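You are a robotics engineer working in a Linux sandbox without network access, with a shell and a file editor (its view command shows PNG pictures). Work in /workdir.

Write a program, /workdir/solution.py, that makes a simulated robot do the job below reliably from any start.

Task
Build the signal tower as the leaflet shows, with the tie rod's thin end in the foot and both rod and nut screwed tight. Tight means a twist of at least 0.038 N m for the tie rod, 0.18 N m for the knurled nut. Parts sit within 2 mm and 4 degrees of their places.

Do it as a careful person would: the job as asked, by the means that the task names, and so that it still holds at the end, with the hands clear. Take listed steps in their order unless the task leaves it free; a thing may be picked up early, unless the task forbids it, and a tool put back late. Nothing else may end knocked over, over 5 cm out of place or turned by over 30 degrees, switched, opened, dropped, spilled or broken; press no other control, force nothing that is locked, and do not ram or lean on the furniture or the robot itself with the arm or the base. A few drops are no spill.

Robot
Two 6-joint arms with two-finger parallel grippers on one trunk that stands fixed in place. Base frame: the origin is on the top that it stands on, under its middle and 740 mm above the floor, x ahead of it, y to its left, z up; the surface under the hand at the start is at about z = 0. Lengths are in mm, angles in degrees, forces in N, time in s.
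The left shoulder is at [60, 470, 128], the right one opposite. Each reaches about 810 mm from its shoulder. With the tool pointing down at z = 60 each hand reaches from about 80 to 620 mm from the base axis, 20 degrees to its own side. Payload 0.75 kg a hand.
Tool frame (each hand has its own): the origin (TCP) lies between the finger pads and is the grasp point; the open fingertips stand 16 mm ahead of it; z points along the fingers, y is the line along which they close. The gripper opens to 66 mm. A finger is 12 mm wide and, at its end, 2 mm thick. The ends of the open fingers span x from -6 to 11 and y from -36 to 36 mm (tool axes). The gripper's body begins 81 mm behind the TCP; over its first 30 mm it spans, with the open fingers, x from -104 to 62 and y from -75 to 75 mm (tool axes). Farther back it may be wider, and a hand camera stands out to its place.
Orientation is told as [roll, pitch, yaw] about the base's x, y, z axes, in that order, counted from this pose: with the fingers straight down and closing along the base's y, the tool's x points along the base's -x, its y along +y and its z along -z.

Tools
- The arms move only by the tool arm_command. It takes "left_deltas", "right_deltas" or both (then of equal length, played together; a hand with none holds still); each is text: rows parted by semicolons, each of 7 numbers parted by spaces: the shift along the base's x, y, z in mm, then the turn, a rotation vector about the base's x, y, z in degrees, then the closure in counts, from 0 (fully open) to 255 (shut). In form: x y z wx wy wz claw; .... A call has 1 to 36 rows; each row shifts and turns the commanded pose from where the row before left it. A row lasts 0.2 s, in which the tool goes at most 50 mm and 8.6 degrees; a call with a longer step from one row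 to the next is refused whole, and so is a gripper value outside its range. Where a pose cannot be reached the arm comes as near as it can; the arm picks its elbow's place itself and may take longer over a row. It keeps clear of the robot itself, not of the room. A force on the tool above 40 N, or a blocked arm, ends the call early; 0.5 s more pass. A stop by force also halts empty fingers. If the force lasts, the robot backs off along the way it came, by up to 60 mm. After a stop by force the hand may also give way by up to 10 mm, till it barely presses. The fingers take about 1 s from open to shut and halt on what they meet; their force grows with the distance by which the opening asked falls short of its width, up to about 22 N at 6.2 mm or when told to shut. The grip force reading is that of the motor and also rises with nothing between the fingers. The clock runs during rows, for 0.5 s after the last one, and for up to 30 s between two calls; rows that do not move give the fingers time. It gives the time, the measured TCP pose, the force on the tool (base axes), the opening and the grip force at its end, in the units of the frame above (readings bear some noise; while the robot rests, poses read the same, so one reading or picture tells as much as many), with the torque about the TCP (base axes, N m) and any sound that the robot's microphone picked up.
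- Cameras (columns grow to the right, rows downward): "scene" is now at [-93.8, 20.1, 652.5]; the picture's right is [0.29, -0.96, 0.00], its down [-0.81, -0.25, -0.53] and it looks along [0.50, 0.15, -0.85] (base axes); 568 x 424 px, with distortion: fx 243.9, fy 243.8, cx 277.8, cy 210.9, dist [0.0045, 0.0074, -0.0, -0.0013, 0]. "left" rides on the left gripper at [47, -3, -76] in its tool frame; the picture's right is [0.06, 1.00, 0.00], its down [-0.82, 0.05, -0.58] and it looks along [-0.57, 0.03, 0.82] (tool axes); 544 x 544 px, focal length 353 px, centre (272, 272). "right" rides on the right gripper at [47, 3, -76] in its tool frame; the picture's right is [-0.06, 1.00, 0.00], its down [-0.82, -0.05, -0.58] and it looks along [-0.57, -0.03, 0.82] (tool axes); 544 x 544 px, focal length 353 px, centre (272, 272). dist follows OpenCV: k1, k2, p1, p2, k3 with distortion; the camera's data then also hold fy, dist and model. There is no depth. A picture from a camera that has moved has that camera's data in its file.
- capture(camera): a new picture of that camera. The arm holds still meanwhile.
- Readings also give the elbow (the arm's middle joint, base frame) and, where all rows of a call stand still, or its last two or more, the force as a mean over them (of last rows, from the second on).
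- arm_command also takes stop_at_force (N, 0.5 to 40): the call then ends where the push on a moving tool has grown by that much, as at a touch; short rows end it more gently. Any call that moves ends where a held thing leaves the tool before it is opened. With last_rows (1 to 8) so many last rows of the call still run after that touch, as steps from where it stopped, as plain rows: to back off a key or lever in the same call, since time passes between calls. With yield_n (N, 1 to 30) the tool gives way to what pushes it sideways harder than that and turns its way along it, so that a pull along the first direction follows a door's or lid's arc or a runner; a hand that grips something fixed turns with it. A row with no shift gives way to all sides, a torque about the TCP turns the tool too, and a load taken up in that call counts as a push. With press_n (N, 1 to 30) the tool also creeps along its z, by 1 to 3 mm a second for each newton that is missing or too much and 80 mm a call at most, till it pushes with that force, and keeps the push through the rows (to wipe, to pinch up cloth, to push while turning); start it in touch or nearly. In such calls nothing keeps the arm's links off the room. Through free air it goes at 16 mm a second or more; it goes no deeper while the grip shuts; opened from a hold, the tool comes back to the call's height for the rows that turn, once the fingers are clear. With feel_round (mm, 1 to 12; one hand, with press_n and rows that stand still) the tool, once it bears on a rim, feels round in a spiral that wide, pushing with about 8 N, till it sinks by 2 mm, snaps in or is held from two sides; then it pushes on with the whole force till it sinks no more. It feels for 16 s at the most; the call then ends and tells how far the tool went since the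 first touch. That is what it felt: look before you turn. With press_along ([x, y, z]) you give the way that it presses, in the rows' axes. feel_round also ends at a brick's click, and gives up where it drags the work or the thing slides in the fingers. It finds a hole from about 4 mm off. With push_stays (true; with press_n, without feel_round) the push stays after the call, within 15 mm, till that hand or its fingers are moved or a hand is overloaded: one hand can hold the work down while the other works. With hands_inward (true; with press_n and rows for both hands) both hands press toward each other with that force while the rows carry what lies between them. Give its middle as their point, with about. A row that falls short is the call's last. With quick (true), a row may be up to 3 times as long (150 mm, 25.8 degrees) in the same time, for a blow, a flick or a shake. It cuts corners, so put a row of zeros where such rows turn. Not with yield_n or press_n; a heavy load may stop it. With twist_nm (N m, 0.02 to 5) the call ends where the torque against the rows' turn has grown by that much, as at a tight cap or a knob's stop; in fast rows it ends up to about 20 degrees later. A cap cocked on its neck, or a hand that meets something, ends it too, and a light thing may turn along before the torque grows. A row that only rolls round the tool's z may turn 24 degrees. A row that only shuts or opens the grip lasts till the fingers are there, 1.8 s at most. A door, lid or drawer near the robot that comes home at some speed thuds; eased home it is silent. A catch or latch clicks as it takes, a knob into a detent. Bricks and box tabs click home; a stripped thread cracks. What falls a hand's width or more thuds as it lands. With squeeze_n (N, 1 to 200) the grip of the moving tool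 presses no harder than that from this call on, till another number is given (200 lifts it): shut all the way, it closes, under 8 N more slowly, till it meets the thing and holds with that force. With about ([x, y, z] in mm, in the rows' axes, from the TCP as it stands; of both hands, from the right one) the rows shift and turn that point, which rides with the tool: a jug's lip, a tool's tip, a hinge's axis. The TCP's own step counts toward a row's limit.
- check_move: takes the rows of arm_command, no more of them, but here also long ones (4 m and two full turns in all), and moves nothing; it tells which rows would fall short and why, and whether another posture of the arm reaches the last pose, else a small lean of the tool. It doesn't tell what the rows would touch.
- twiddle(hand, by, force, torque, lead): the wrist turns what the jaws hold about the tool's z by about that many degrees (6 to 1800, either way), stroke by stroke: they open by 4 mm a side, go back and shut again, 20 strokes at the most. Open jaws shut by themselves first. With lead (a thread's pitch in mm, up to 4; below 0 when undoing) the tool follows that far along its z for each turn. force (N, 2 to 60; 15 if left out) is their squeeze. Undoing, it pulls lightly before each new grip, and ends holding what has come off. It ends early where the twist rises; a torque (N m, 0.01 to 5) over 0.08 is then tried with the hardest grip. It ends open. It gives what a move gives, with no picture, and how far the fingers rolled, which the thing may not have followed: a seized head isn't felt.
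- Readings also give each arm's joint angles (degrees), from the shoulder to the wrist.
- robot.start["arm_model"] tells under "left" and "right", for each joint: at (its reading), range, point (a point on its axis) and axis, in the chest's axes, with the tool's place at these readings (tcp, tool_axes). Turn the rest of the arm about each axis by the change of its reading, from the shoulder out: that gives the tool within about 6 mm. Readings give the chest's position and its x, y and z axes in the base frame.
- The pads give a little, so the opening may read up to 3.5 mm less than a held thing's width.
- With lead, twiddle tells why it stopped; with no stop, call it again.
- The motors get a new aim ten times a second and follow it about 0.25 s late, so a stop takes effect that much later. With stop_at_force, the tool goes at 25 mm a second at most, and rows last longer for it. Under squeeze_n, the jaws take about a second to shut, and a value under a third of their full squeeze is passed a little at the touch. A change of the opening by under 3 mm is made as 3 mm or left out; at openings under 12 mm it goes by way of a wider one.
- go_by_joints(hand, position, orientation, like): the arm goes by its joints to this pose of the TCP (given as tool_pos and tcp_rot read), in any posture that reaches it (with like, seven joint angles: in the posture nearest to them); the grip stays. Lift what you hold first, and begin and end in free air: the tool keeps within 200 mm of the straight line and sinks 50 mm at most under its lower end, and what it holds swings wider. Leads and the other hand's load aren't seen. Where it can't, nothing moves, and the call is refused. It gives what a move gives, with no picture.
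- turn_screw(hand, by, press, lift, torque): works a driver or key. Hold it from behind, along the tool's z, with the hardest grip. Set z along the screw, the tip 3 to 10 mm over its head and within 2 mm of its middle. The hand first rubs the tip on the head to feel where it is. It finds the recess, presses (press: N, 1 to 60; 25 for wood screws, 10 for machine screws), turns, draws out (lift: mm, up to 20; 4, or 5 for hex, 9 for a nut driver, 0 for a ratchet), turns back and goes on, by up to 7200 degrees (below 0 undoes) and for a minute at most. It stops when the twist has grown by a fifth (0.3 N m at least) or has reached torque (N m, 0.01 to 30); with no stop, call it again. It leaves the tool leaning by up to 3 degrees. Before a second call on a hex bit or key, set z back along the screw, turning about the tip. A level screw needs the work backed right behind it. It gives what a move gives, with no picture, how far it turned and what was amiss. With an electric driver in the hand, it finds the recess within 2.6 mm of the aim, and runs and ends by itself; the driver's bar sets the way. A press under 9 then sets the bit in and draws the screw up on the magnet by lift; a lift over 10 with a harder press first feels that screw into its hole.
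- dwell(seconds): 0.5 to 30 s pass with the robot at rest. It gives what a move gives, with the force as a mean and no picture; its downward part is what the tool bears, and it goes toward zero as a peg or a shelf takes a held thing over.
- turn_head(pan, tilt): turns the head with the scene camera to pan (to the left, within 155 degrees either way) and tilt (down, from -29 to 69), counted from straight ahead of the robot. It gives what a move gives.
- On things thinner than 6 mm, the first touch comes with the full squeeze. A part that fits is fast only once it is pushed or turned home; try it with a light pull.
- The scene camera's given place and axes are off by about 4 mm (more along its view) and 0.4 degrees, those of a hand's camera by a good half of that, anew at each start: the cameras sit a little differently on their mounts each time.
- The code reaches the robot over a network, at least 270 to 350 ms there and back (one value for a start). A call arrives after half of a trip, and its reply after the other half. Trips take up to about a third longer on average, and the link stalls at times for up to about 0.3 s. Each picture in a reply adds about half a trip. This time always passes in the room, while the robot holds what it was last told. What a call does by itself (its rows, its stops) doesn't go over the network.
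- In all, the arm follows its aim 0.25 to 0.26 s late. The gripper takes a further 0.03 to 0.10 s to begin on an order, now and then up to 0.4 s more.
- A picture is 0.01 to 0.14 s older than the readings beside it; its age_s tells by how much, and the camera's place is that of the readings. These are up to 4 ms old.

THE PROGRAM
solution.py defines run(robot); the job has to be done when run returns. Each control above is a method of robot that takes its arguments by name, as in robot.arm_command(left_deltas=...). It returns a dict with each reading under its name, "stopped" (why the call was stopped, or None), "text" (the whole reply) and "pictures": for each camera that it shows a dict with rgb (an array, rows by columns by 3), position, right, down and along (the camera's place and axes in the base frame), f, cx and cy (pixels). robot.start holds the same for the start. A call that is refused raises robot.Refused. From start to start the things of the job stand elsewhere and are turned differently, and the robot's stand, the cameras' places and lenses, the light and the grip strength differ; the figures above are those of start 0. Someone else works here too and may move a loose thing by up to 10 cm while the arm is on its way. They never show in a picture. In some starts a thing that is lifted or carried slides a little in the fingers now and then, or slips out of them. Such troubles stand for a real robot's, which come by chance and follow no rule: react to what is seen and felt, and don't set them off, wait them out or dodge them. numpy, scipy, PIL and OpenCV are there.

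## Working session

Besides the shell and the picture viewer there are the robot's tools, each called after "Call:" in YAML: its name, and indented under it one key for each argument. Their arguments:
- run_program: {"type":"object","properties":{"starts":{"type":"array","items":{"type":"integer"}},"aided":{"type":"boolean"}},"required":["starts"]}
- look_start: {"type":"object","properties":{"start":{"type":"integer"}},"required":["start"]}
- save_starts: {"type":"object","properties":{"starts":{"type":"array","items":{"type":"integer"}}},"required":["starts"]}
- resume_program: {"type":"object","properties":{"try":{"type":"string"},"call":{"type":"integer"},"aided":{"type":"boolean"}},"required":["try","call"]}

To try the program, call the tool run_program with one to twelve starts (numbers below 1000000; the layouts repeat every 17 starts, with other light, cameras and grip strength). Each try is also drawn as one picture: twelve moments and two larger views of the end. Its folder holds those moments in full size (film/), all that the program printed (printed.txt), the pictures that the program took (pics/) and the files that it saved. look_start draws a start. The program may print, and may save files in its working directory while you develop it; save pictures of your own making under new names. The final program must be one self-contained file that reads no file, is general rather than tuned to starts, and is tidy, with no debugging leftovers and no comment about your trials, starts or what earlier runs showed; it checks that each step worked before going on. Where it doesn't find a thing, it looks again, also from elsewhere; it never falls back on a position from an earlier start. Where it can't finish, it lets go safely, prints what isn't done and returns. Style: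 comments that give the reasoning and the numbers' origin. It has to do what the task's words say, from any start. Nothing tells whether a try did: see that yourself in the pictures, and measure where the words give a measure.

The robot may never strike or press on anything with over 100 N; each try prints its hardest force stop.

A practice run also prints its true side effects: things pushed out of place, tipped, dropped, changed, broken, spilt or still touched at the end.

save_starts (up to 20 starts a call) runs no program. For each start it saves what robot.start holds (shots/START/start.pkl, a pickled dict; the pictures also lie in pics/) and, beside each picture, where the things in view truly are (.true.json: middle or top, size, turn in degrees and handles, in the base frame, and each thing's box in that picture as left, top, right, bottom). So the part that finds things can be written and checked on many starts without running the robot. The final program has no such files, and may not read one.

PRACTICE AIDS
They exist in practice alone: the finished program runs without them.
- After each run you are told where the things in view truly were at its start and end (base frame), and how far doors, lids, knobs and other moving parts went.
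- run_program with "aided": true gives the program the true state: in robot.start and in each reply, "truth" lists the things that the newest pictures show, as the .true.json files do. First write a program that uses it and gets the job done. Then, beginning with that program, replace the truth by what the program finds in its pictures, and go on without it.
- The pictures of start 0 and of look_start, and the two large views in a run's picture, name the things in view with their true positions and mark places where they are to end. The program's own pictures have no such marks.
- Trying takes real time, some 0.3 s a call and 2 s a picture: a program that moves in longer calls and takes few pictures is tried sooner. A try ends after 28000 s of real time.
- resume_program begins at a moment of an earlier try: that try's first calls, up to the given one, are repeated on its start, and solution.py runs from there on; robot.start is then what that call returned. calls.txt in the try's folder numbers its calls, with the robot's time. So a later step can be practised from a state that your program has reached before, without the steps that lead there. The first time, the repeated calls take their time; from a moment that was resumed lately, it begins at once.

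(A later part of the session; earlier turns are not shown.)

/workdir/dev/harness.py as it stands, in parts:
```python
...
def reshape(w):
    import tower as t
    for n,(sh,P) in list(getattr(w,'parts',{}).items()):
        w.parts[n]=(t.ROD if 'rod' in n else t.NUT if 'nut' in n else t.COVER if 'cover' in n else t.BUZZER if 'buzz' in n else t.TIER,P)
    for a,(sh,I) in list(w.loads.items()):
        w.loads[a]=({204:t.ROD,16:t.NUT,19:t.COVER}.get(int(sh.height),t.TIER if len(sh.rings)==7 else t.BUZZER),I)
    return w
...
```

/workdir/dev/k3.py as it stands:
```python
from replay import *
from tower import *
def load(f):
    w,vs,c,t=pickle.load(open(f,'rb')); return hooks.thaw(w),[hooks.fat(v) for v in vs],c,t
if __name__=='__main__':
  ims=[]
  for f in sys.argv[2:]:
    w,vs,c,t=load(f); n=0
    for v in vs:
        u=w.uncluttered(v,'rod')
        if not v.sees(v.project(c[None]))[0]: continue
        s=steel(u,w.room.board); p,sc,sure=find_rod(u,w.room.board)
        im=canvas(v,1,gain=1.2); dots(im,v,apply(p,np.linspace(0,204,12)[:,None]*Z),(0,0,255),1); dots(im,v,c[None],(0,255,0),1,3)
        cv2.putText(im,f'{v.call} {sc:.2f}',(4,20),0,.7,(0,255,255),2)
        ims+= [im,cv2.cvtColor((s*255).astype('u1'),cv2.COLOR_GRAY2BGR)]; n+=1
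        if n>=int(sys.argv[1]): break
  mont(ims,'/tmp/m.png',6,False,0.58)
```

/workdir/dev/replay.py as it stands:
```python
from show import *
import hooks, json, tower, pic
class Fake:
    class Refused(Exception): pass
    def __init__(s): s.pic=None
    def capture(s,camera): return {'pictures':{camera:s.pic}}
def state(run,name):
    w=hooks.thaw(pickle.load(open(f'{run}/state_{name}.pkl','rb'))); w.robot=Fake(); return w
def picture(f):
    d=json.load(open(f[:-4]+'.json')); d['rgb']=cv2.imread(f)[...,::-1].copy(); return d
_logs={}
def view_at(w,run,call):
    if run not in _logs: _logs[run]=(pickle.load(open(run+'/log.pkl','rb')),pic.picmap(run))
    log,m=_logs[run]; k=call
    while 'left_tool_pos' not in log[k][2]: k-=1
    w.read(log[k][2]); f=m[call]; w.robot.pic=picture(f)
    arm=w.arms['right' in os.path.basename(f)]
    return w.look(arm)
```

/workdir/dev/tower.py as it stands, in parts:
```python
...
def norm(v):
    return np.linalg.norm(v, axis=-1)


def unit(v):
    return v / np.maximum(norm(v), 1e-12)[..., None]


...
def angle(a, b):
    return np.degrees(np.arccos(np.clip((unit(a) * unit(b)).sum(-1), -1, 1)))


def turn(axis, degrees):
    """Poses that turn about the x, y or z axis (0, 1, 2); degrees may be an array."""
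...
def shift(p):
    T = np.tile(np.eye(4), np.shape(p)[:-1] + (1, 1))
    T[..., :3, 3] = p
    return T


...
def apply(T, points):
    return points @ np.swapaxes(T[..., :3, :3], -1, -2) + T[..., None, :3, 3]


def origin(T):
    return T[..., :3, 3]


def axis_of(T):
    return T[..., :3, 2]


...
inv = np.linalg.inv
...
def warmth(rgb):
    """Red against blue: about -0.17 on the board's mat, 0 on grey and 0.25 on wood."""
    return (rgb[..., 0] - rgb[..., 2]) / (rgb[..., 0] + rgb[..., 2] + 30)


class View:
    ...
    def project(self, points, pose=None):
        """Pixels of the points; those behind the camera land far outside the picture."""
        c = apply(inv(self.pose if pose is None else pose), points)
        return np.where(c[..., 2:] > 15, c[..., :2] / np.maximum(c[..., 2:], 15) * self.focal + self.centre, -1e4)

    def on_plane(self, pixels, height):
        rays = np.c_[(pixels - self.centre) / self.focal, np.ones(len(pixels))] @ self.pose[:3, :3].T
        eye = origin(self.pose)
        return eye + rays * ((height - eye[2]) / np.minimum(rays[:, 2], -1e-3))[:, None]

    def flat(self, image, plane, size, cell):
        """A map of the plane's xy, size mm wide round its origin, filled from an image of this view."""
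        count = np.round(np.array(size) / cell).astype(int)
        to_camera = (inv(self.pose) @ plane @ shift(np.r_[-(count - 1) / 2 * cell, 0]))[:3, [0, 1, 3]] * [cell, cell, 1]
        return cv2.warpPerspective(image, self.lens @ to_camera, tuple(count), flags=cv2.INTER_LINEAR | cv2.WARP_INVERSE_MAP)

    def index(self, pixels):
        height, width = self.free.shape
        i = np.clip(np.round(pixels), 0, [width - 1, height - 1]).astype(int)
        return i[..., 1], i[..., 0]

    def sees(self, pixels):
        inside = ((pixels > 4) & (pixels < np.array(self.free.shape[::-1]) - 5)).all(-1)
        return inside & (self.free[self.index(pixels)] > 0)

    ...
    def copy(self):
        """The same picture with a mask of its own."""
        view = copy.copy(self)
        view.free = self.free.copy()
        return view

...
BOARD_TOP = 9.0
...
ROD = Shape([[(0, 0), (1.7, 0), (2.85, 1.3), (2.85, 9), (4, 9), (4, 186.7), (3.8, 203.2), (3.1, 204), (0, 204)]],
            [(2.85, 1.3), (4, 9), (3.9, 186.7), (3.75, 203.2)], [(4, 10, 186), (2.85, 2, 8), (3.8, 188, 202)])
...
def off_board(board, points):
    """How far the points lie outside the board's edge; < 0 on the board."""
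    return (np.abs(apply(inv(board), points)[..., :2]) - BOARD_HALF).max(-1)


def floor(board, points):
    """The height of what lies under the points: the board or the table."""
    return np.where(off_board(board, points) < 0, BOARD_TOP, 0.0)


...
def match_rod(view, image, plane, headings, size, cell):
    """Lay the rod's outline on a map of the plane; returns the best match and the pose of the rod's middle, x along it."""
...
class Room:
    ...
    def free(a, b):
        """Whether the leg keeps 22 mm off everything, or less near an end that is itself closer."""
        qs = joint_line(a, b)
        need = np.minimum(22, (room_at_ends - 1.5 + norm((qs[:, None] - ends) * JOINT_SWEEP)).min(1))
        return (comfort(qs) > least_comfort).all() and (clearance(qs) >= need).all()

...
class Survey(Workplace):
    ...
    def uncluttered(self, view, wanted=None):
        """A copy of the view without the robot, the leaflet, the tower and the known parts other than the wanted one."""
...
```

View /tmp/m.png

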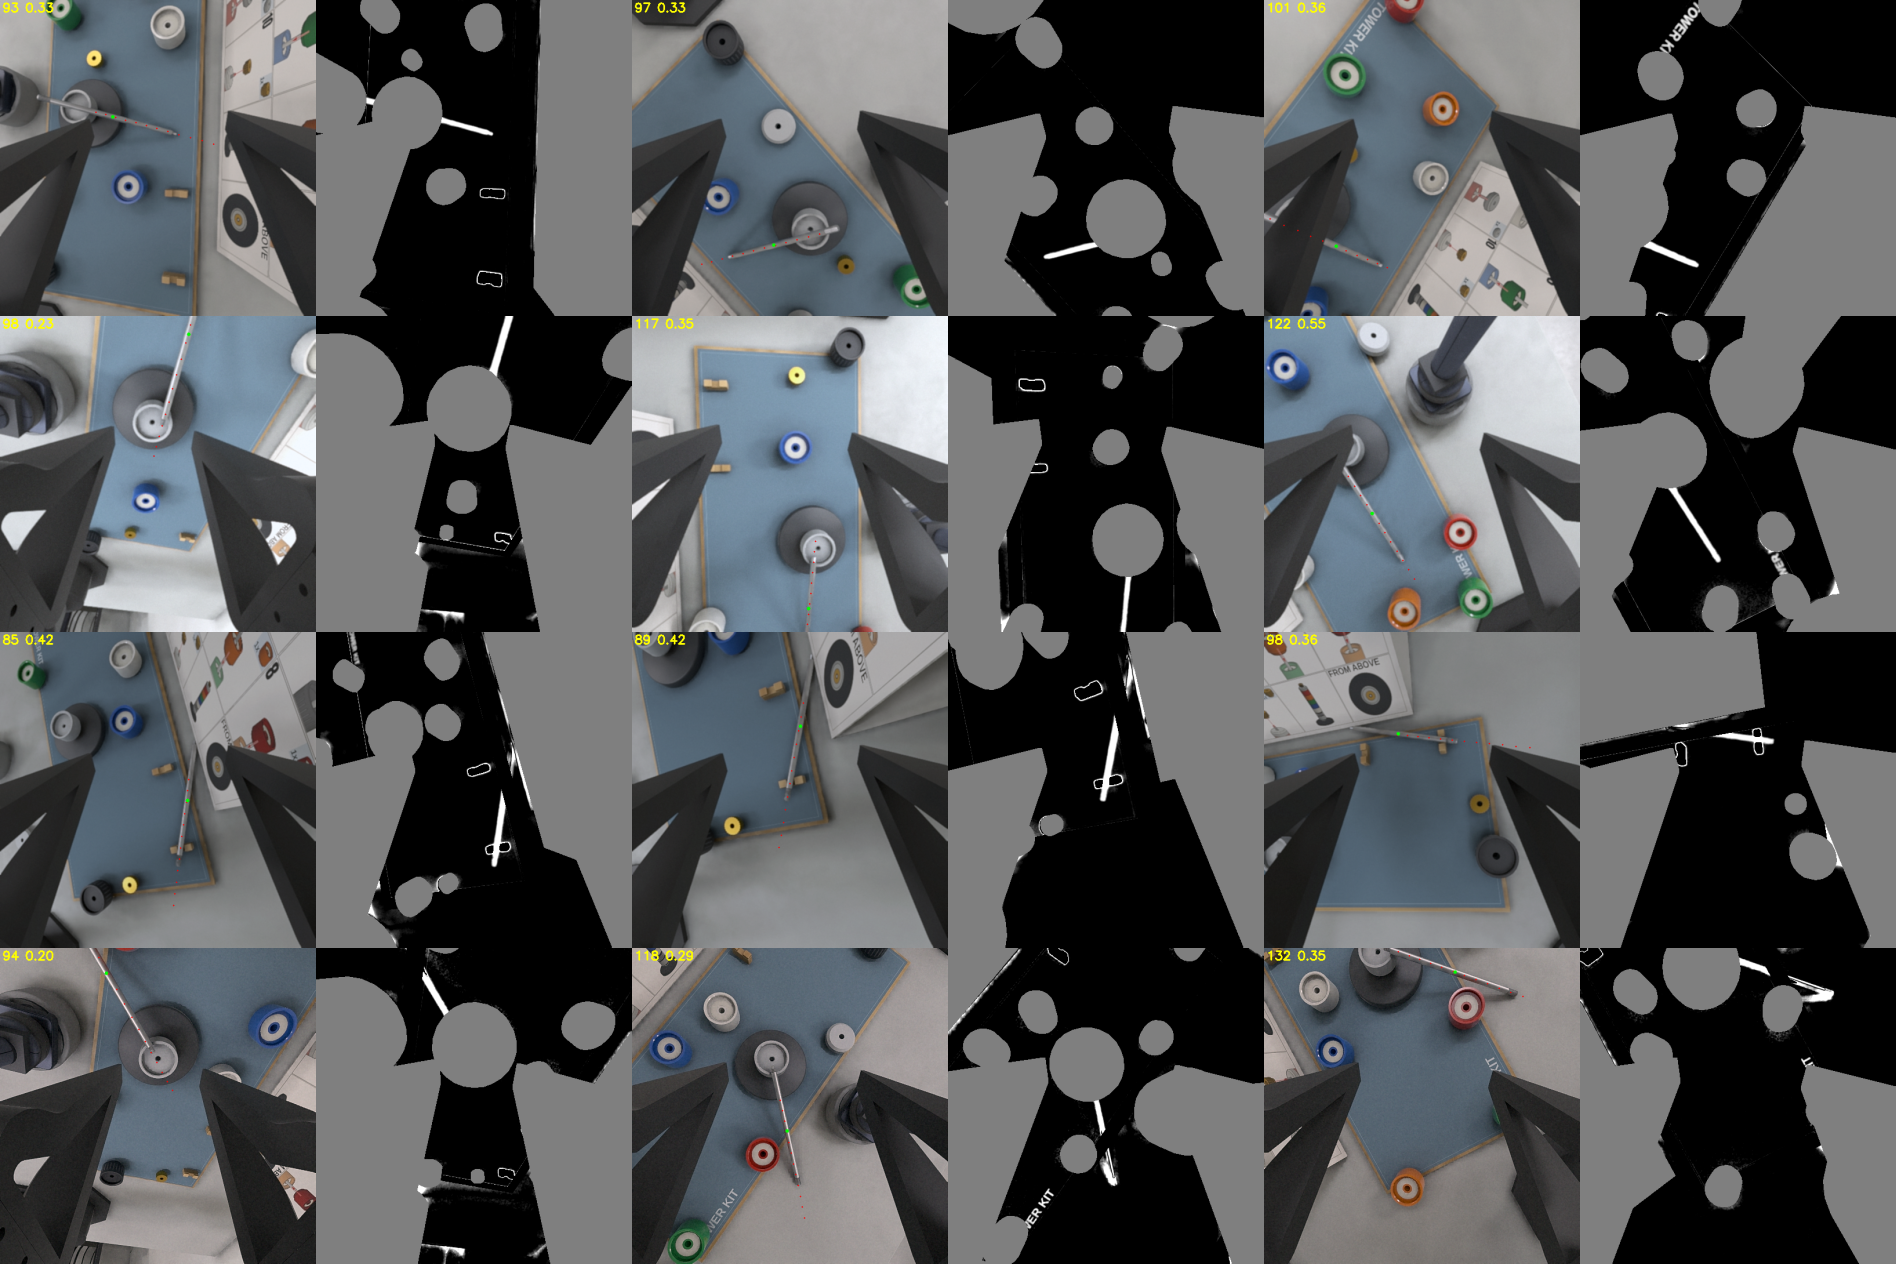

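```bash
cd /workdir/dev; cat > k4.py <<'E'
from k3 import *
import glob,time
def steel(view, board):
    rgb = cv2.GaussianBlur(view.rgb, (0, 0), 0.7)
    pixels = np.indices(view.free.shape)[::-1].reshape(2, -1).T
    outside = off_board(board, view.on_plane(pixels, BOARD_TOP)).reshape(view.free.shape)
    tones, light = warmth(rgb), np.clip(rgb[..., 1], 0, 255).astype(np.uint8)
    mat = (outside < -8) & (view.free > 0)
    on_mat = (tones - np.median(tones[mat])) / 0.1 - 0.2 if mat.any() else 0
    on_table = np.abs(np.log((light + 10.0) / (cv2.medianBlur(light, 51) + 10.0))) / 0.3 - 0.2
    unlike = np.clip(on_mat * mat + on_table * (outside > 14), 0, 1) * (tones < 0.08)
    view=view.copy()
    view.steel=np.where(view.free, unlike, 0.5).astype(np.float32)
    view.doubt=np.where(mat,0.3,np.where((outside>14)&(view.free>0),0.08,0)).astype('f4')
    return view

def rod_pose(middle, way):
    return shift(middle) @ turn(2, np.degrees(np.arctan2(way[1], way[0]))) @ turn(1, angle(way, Z)) @ shift(-Z * ROD.height / 2)

def rod_support(view, ends):
    way = unit(ends[:, 1] - ends[:, 0])
    points = ends.mean(1)[:, None] + np.linspace(-100, 100, 34)[:, None] * way[:, None]
    side = unit(np.cross(way, origin(view.pose) - ends[:, 0]))[:, None]
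    pixels = view.project(points); step = view.project(points + side) - pixels
    a, b, c, d = (view.steel[view.index(pixels + k * step)] for k in (-6, -2.7, 2.7, 6))
    return ((np.maximum((b + c) / 2 - np.maximum(a, d), 0) - view.doubt[view.index(pixels)]) * view.sees(pixels)).mean(1)

def line_in(view):
    _, pose = match_rod(view, view.steel, shift(view.on_plane(view.centre[None], 15)[0]), np.arange(0, 180, 2.5), (620, 440), 2)
    return view.project(apply(pose, np.array([-60 * X, 60 * X])))

def place_rod(views, board, rng):
    def worth(ends):
        way = unit(ends[:, 1] - ends[:, 0])
        points = ends.mean(1)[:, None] + np.array([-102, 0, 102])[:, None] * way[:, None]
        gap = (points[..., 2] - ROD.radius - floor(board, points))
        return sum(rod_support(v, ends) for v in views) - np.maximum(-gap.min(1), 0) / 20 - gap.mean(1) / 1500
    draws = []
    for view in views:
        n = 2000
        ends = view.on_plane(np.tile(view.line, (n, 1)), 4 + 80 * rng.uniform(size=2 * n) ** 2).reshape(n, 2, 3)
        draws.append(ends + unit(ends[:, 1:] - ends[:, :1]) * rng.uniform(-90, 90, (n, 1, 1)))
    ends = np.vstack(draws)
    for sigma in (3, 2, 1.5, 1, 1, 0.7, 0.5, 0.5):
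        best = ends[np.argsort(-worth(ends))[:30]]
        best = best.mean(1)[:, None] + unit(best[:, 1:] - best[:, :1]) * np.array([[-60], [60]])
        ends = np.repeat(best, 25, 0)
        ends = ends + rng.normal(size=ends.shape) * sigma * [1, 1, 2] * rng.uniform(0,1,(len(ends),1,1)) + (ends[:, 1:] - ends[:, :1]) * rng.normal(size=(len(ends), 1, 1)) * sigma / 30
    ends = ends[np.argsort(-worth(ends))[:10]]
    ends = ends[(((ends[:,1]-ends[:,0])@(ends[0,1]-ends[0,0]))>0)].mean(0)
    return rod_pose(ends.mean(0), ends[1] - ends[0]), np.array([rod_support(v, ends[None])[0] for v in views])

def thin_end(view, pose):
    middle, way = ROD.middle(pose), axis_of(pose)
    plane = shift(middle); side = unit(np.cross(origin(view.pose) - middle, way))
    plane[:3, :3] = np.c_[way, side, np.cross(way, side)]
    a, b = (match_rod(view, view.steel, plane, h + np.arange(-1, 1.1, 0.25), (232, 26), 0.5)[0] for h in (0, 180))
    ends = apply(pose, np.array([[0, 0, -6], [0, 0, ROD.height + 6]]))
    whole = view.sees(view.project(ends)).all() and norm(ends - origin(view.pose)).max() < 380
    return (a - b) if whole else np.nan

if __name__=='__main__':
  rng=np.random.default_rng(0); np.set_printoptions(precision=2,suppress=True,linewidth=220)
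  for f in sys.argv[1:] or sorted(glob.glob('rods/*.pkl')):
    w,vs,c,t=load(f); B=w.room.board; print(f,apply(inv(B),c[None])[0].round(),t['tilt'])
    good=[]; s1=[]
    for v in vs:
        u=steel(w.uncluttered(v,'rod'),B); u.line=line_in(u); t0=time.time(); p,s=place_rod([u],B,rng)
        ray=unit(c-origin(u.pose)); n=unit(np.cross(axis_of(p),origin(p)-origin(u.pose))); hit=abs((c-origin(p))@n)<3
        s1.append(f"{s[0]:.2f}{'*' if hit else ' '}")
        if hit and s[0]>0.15: good.append(u)
    print('   single',*s1)
    for k in range(0,min(len(good)-1,6),2):
        g=good[k:k+3]; t0=time.time(); p,s=place_rod(g,B,rng); e=ROD.middle(p)-c
        ns=np.array([unit(np.cross(axis_of(p),origin(p)-origin(u.pose))) for u in g]); base=angle(ns[:,None],ns).max()
        sg=np.sign(axis_of(p)@[1,.3,0.]) if abs(axis_of(p)[0])>.5 else np.sign(axis_of(p)[1])
        print('   ',s,'base',round(base),'along',round(e@axis_of(p),1),'err',(e-axis_of(p)*(e@axis_of(p))).round(1),'tilt',round(angle(axis_of(p),Z),1),'thin',np.array([thin_end(u,p)*1000*sg for u in g]).round(1),round(time.time()-t0,1))
E
time python3 k4.py
```

```text
rods/045_start83_87.pkl [  82. -132.   13.] 90
   single 0.60* 0.62* 0.64* 0.60* 0.51* 0.64* -0.04  0.53* 0.61* 0.61* 0.62* 0.59* 0.57* 0.63* 0.01  0.10*
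    [0.61 0.63 0.63] base 5 along -0.5 err [0.4 0.  0.6] tilt 90.1 thin [nan nan nan] 0.6
    [0.62 0.59 0.6 ] base 7 along -0.6 err [0.4 0.  0.7] tilt 90.2 thin [nan nan nan] 0.6
    [0.6  0.64 0.52] base 47 along -1.2 err [0.4 0.  1.3] tilt 90.1 thin [nan nan nan] 0.7
rods/046_start83_91.pkl [  82. -133.   13.] 90
   single 0.60* 0.63* 0.63* 0.65* 0.63* 0.61* 0.03  0.00  0.52*
    [0.61 0.63 0.61] base 13 along -1.4 err [0.4 0.  0.3] tilt 89.9 thin [nan nan nan] 0.6
    [0.62 0.63 0.63] base 5 along 2.1 err [0.6 0.  1.1] tilt 90.0 thin [nan nan nan] 0.6
    [0.34 0.59 0.12] base 8 along 1.4 err [-0.9 -0.2  8.4] tilt 88.8 thin [nan nan nan] 0.7
rods/046_start87_93.pkl [ 10. -14.  53.] 66
   single 0.26* 0.34* 0.36* 0.28* 0.00  0.00  0.23* 0.00  0.01  0.00  0.28* 0.00* 0.00  0.00  0.00  0.60 
    [0.27 0.34 0.35] base 55 along 1.4 err [0.7 0.2 1.5] tilt 65.8 thin [nan nan nan] 0.8
    [0.35 0.27 0.19] base 72 along -1.4 err [0.3 0.1 0.5] tilt 113.5 thin [nan nan nan] 0.7
    [0.19 0.27] base 18 along 1.7 err [0.3 1.3 0. ] tilt 66.9 thin [nan nan] 0.4
rods/046_start88_128.pkl [ 104. -163.   25.] 90
   single 0.58* 0.65* 0.24* 0.63* 0.00  0.53*
    [0.57 0.59 0.26] base 15 along -0.5 err [ 1.3  0.1 -1.9] tilt 89.3 thin [ nan -4.5  nan] 0.7
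    [0.29 0.64 0.5 ] base 6 along 0.2 err [ 1.   0.1 -2. ] tilt 88.8 thin [nan nan nan] 0.4
rods/046_start88_77.pkl [ 106. -178.   25.] 90
   single 0.53* 0.69* 0.67* 0.15* -0.00  0.43* 0.55* 0.68* 0.54*
    [0.41 0.64 0.58] base 10 along 4.7 err [-1.1 -0.  -0.4] tilt 92.6 thin [ nan  nan -5.1] 0.4
    [0.58 0.43 0.41] base 18 along 1.5 err [-1.5  0.   0.4] tilt 89.8 thin [-4.8  nan  nan] 0.4
    [0.41 0.62 0.41] base 11 along 3.5 err [-1.   0.2  3.5] tilt 93.7 thin [ nan -3.4  nan] 0.4
rods/046_start89_136.pkl [  91. -185.   29.] 90
   single 0.63* 0.63* 0.16* -0.02  0.27* 0.57* 0.57* 0.54*
    [0.54 0.61 0.15] base 46 along -3.4 err [ 0.7 -0.  -0.3] tilt 89.6 thin [-2.1 -4.7  nan] 0.4
    [0.17 0.27 0.5 ] base 30 along 0.3 err [ 1.   0.  -0.8] tilt 89.8 thin [nan nan nan] 0.4
    [0.51 0.57 0.52] base 10 along -1.5 err [ 0.8 -0.  -4.9] tilt 90.3 thin [nan 2.1 nan] 0.4
rods/046_start89_185.pkl [  95. -185.   29.] 90
   single 0.65* 0.52* 0.00  0.58*
    [0.58 0.47 0.5 ] base 17 along -1.2 err [ 0.6 -0.   0.6] tilt 89.5 thin [-4.7  nan  nan] 0.6
rods/046_start89_214.pkl [ 105. -186.   25.] 90
   single 0.60* 0.65* -0.00  0.27* 0.02  0.53* 0.66* 0.57* 0.00  0.29* 0.54*
    [0.56 0.59 0.26] base 7 along 0.1 err [ 0.6 -0.   0.2] tilt 90.9 thin [ nan -4.8  nan] 0.8
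    [0.26 0.44 0.65] base 13 along 3.0 err [ 0.8 -0.2 -2.4] tilt 93.4 thin [ nan  nan -0.4] 0.5
    [0.64 0.62 0.27] base 12 along -0.6 err [-0.7 -0.   2.5] tilt 89.4 thin [-4.3 -5.3  nan] 0.6
rods/046_start89_89.pkl [  95. -183.   29.] 90
   single 0.52* 0.68* 0.21* 0.38* 0.00  0.54* 0.69* 0.58*
    [0.56 0.56 0.19] base 38 along -1.9 err [0.2 0.  1.6] tilt 90.6 thin [ nan -6.1  nan] 0.6
    [0.17 0.37 0.45] base 26 along 0.3 err [ 0.8  0.  -1.2] tilt 89.9 thin [nan nan nan] 0.5
    [0.48 0.65 0.51] base 9 along 0.4 err [ 0.3 -0.  -1.7] tilt 90.8 thin [ nan -3.1  nan] 0.4
rods/046_start90_93.pkl [  56. -128.   13.] 90
   single 0.61* 0.58* 0.00  0.00  0.57* 0.00  0.49*
    [0.61 0.62 0.59] base 15 along -0.8 err [-0.   0.   0.6] tilt 90.1 thin [-6.  -4.1  nan] 0.5
    [0.59 0.49] base 3 along -0.3 err [-0.1  0.   0.6] tilt 90.1 thin [nan nan] 0.3
rods/047_start86_98.pkl [-32. 102.  43.] 107
   single 0.19* 0.43* 0.51* 0.46* 0.46* 0.46* 0.46* 0.45* 0.48* 0.45* 0.43* 0.47* 0.31* 0.00  0.45* 0.46*
    [0.17 0.34 0.48] base 37 along -0.1 err [-0.8  0.2  0.6] tilt 107.3 thin [nan nan nan] 0.7
    [0.47 0.46 0.45] base 21 along 0.5 err [-0.6  0.   0. ] tilt 107.0 thin [nan nan nan] 0.8
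    [0.46 0.45 0.46] base 12 along 0.2 err [-0.2 -0.5 -1.8] tilt 105.8 thin [nan nan nan] 0.6
rods/047_start87_89.pkl [-14.  67.  13.] 90
   single 0.24* 0.54* 0.27* 0.09* 0.37*
    [0.22 0.53 0.21] base 43 along 1.3 err [0.  0.1 1.4] tilt 90.1 thin [ nan -3.8  nan] 0.5
    [0.22 0.37] base 17 along 0.7 err [0.1 0.3 0.6] tilt 89.9 thin [nan nan] 0.2
rods/047_start91_88.pkl [ 23. -38.  13.] 90
   single 0.39* 0.45* 0.34* 0.07  0.37* 0.43* 0.43* 0.40* 0.36* 0.37* 0.38* 0.39* 0.37* 0.39* 0.30* 0.44*
    [0.39 0.45 0.34] base 23 along -0.1 err [-0.1  0.2  0.3] tilt 90.0 thin [ nan -2.1  nan] 0.6
    [0.33 0.38 0.39] base 23 along -1.0 err [ 0.1 -0.1  1.2] tilt 90.4 thin [nan nan nan] 0.5
    [0.42 0.41 0.4 ] base 10 along 0.4 err [ 0.1 -0.2  0.6] tilt 90.1 thin [nan -3. nan] 0.5
rods/047_start93_85.pkl [ 132. -184.   16.] 82
   single 0.42* 0.31* 0.06  0.24* 0.00  0.00  0.29* 0.21* 0.16* -0.02  0.21* 0.09  0.00  0.00  0.00  0.33 
    [0.25 0.29 0.23] base 38 along -0.6 err [0.2 0.2 2. ] tilt 96.4 thin [3.1 3.7 nan] 0.7
    [0.22 0.25 0.18] base 17 along -0.5 err [-0.2  0.2  1.2] tilt 96.7 thin [nan nan nan] 0.4
    [0.2  0.24 0.23] base 5 along 0.4 err [-0.4  0.2  0.7] tilt 95.3 thin [nan nan nan] 0.5
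rods/047_start94_94.pkl [-127.   73.   37.] 109
   single 0.17* 0.00  0.23* 0.01  0.34* 0.00  0.00  0.34  -0.00  0.24* 0.00  0.00  0.70  0.25* 0.03  0.14 
    [0.13 0.22 0.32] base 26 along -18.2 err [0.3 0.7 0.7] tilt 109.5 thin [nan nan nan] 0.6
    [0.33 0.23 0.23] base 21 along -19.6 err [0.2 0.6 0.7] tilt 110.2 thin [nan nan nan] 0.5
rods/047_start95_372.pkl [-12. -63.  13.] 90
   single 0.26* 0.36* 0.02* 0.00  0.14  0.33* 0.00  0.36*
    [0.24 0.33 0.33] base 25 along 2.1 err [ 0.  -0.5  1.9] tilt 90.4 thin [nan 5.9 6.1] 0.6
    [0.33 0.33] base 8 along 0.7 err [ 0.  -0.2  0.4] tilt 90.0 thin [5.6 nan] 0.3
rods/047_start95_84.pkl [ 101. -180.   27.] 92
   single 0.54* 0.62* 0.59* 0.14  0.28* 0.01  0.53* 0.51* 0.52* 0.68* 0.68* 0.67* 0.60* 0.52* 0.65* 0.64*
    [0.56 0.63 0.63] base 4 along 2.7 err [-0.   0.1  0.9] tilt 94.2 thin [nan 2.9 0.5] 0.6
    [0.63 0.27 0.48] base 31 along 3.5 err [-0.   0.  -0.7] tilt 89.4 thin [-1.7  nan  nan] 0.8
    [0.45 0.58 0.58] base 18 along -0.8 err [ 0.2 -0.   0.7] tilt 88.2 thin [ nan  nan -4.1] 0.9
real	1m18.951s
user	1m38.154s
sys	0m0.742s
```

```bash
cd /workdir/dev; cat > k5.py <<'E'
from k4 import *
def narrowing(view, pose):
    way = axis_of(pose)
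    side = unit(np.cross(origin(view.pose) - origin(pose), way))
    plane = shift(origin(pose)); plane[:3, :3] = np.c_[way, side, np.cross(way, side)]
    if view.flat(view.doubt, plane, (26, 16), 0.5).min() < 0.29: return np.nan
    width = view.flat(view.steel, plane @ shift(X * 22), (64, 16), 0.5).sum(0) * 0.5
    full = np.median(width[40:]); tip = np.argmax(width > full / 2)
    if not 4 < tip < 36 or not 6<full<11: return np.nan
    return full - width[tip + 4:tip + 13].mean()
rng=np.random.default_rng(0); np.set_printoptions(precision=1,suppress=True,linewidth=220)
for f in sys.argv[1:] or sorted(glob.glob('rods/*.pkl')):
    w,vs,c,t=load(f); B=w.room.board; print(f,apply(inv(B),c[None])[0].round(),t['tilt'])
    good=[]
    for v in vs:
        u=steel(w.uncluttered(v,'rod'),B); u.line=line_in(u)
        a,b=u.on_plane(u.line,15); n=unit(np.cross(a-b,a-origin(u.pose)))
        if abs((c-a)@n)<3: good.append(u)
    p,s=place_rod(good[:6],B,rng)
    if axis_of(p)[1]<0: p=p@shift(Z*204)@turn(0,180)
    for q in (p,p@shift(Z*204)@turn(0,180)): print('   ',np.array([narrowing(u,q) for u in good]))
E
time python3 k5.py
```

```text
rods/045_start83_87.pkl [  82. -132.   13.] 90
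    [0.9 0.4 1.3 0.8 1.2 0.6 0.5 0.8 0.9 1.6 1.5 2.1 0.8 nan]
    [nan nan nan nan nan nan nan nan nan nan nan nan nan nan]
rods/046_start83_91.pkl [  82. -133.   13.] 90
    [0.7 0.9 1.6 1.7 1.3 0.8]
    [nan nan nan nan nan nan]
rods/046_start87_93.pkl [ 10. -14.  53.] 66
    [2.2 1.4 1.6 2.  1.8]
    [nan nan nan nan nan]
rods/046_start88_128.pkl [ 104. -163.   25.] 90
    [-1.7 -2.4  nan  nan  nan]
    [3.  2.7 1.9 3.4 2.4]
rods/046_start88_77.pkl [ 106. -178.   25.] 90
    [nan 1.1 1.2 nan 1.2 nan 1.  nan]
    [2.2 3.  2.9 nan nan 2.2 3.1 2.4]
rods/046_start89_136.pkl [  91. -185.   29.] 90
    [1.8 1.8 nan 0.9 nan 2.  nan]
    [2.5 1.3 2.5 2.6 2.3 2.9 nan]
rods/046_start89_185.pkl [  95. -185.   29.] 90
    [nan 2.7 nan]
    [3.3 nan 2.8]
rods/046_start89_214.pkl [ 105. -186.   25.] 90
    [1.6 1.6 1.6 nan 1.2 1.4 1.5 nan]
    [1.9 3.1 nan nan 3.  2.8 nan 2.3]
rods/046_start89_89.pkl [  95. -183.   29.] 90
    [1.4 1.6 nan 1.3 nan 1.5 nan]
    [2.4 2.7 2.6 nan 2.6 2.7 nan]
rods/046_start90_93.pkl [  56. -128.   13.] 90
    [0.9 1.3 nan nan]
    [2.4 1.3 2.4 1.8]
rods/047_start86_98.pkl [-32. 102.  43.] 107
    [nan nan nan nan nan nan nan nan nan nan nan nan nan nan nan]
    [ nan  nan  0.4 -0.2  0.5  0.8  0.1  0.7  nan -0.   1.2 -1.2  0.4 -0.   0.3]
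rods/047_start87_89.pkl [-14.  67.  13.] 90
    [1.4 2.6 nan nan 2.4]
    [nan 0.9 1.  1.2 nan]
rods/047_start91_88.pkl [ 23. -38.  13.] 90
    [1.6 2.2 nan nan 2.5 2.3 nan 1.2 nan 1.6 nan 1.  nan 0.7 1.9]
    [2.2 nan 1.9 nan nan nan nan nan nan nan nan nan nan 1.3 nan]
rods/047_start93_85.pkl [ 132. -184.   16.] 82
    [ 2.2  1.8 -0.9  0.4  2.2  0.1]
    [nan nan nan nan nan nan]
rods/047_start94_94.pkl [-127.   73.   37.] 109
    [nan nan nan nan nan]
    [nan nan nan nan nan]
rods/047_start95_372.pkl [-12. -63.  13.] 90
    [nan 2.6 0.4 2.5 nan]
    [0.7 0.9 nan nan nan]
rods/047_start95_84.pkl [ 101. -180.   27.] 92
    [1.7 1.6 1.4 1.1 nan 1.3 1.5 1.1 1.7 1.4 1.5 nan 1.5 1.3]
    [2.4 3.  2.9 nan 2.8 2.2 3.  2.1 2.9 2.7 2.7 2.7 3.  3. ]
real	1m19.635s
user	1m34.457s
sys	0m1.004s
```

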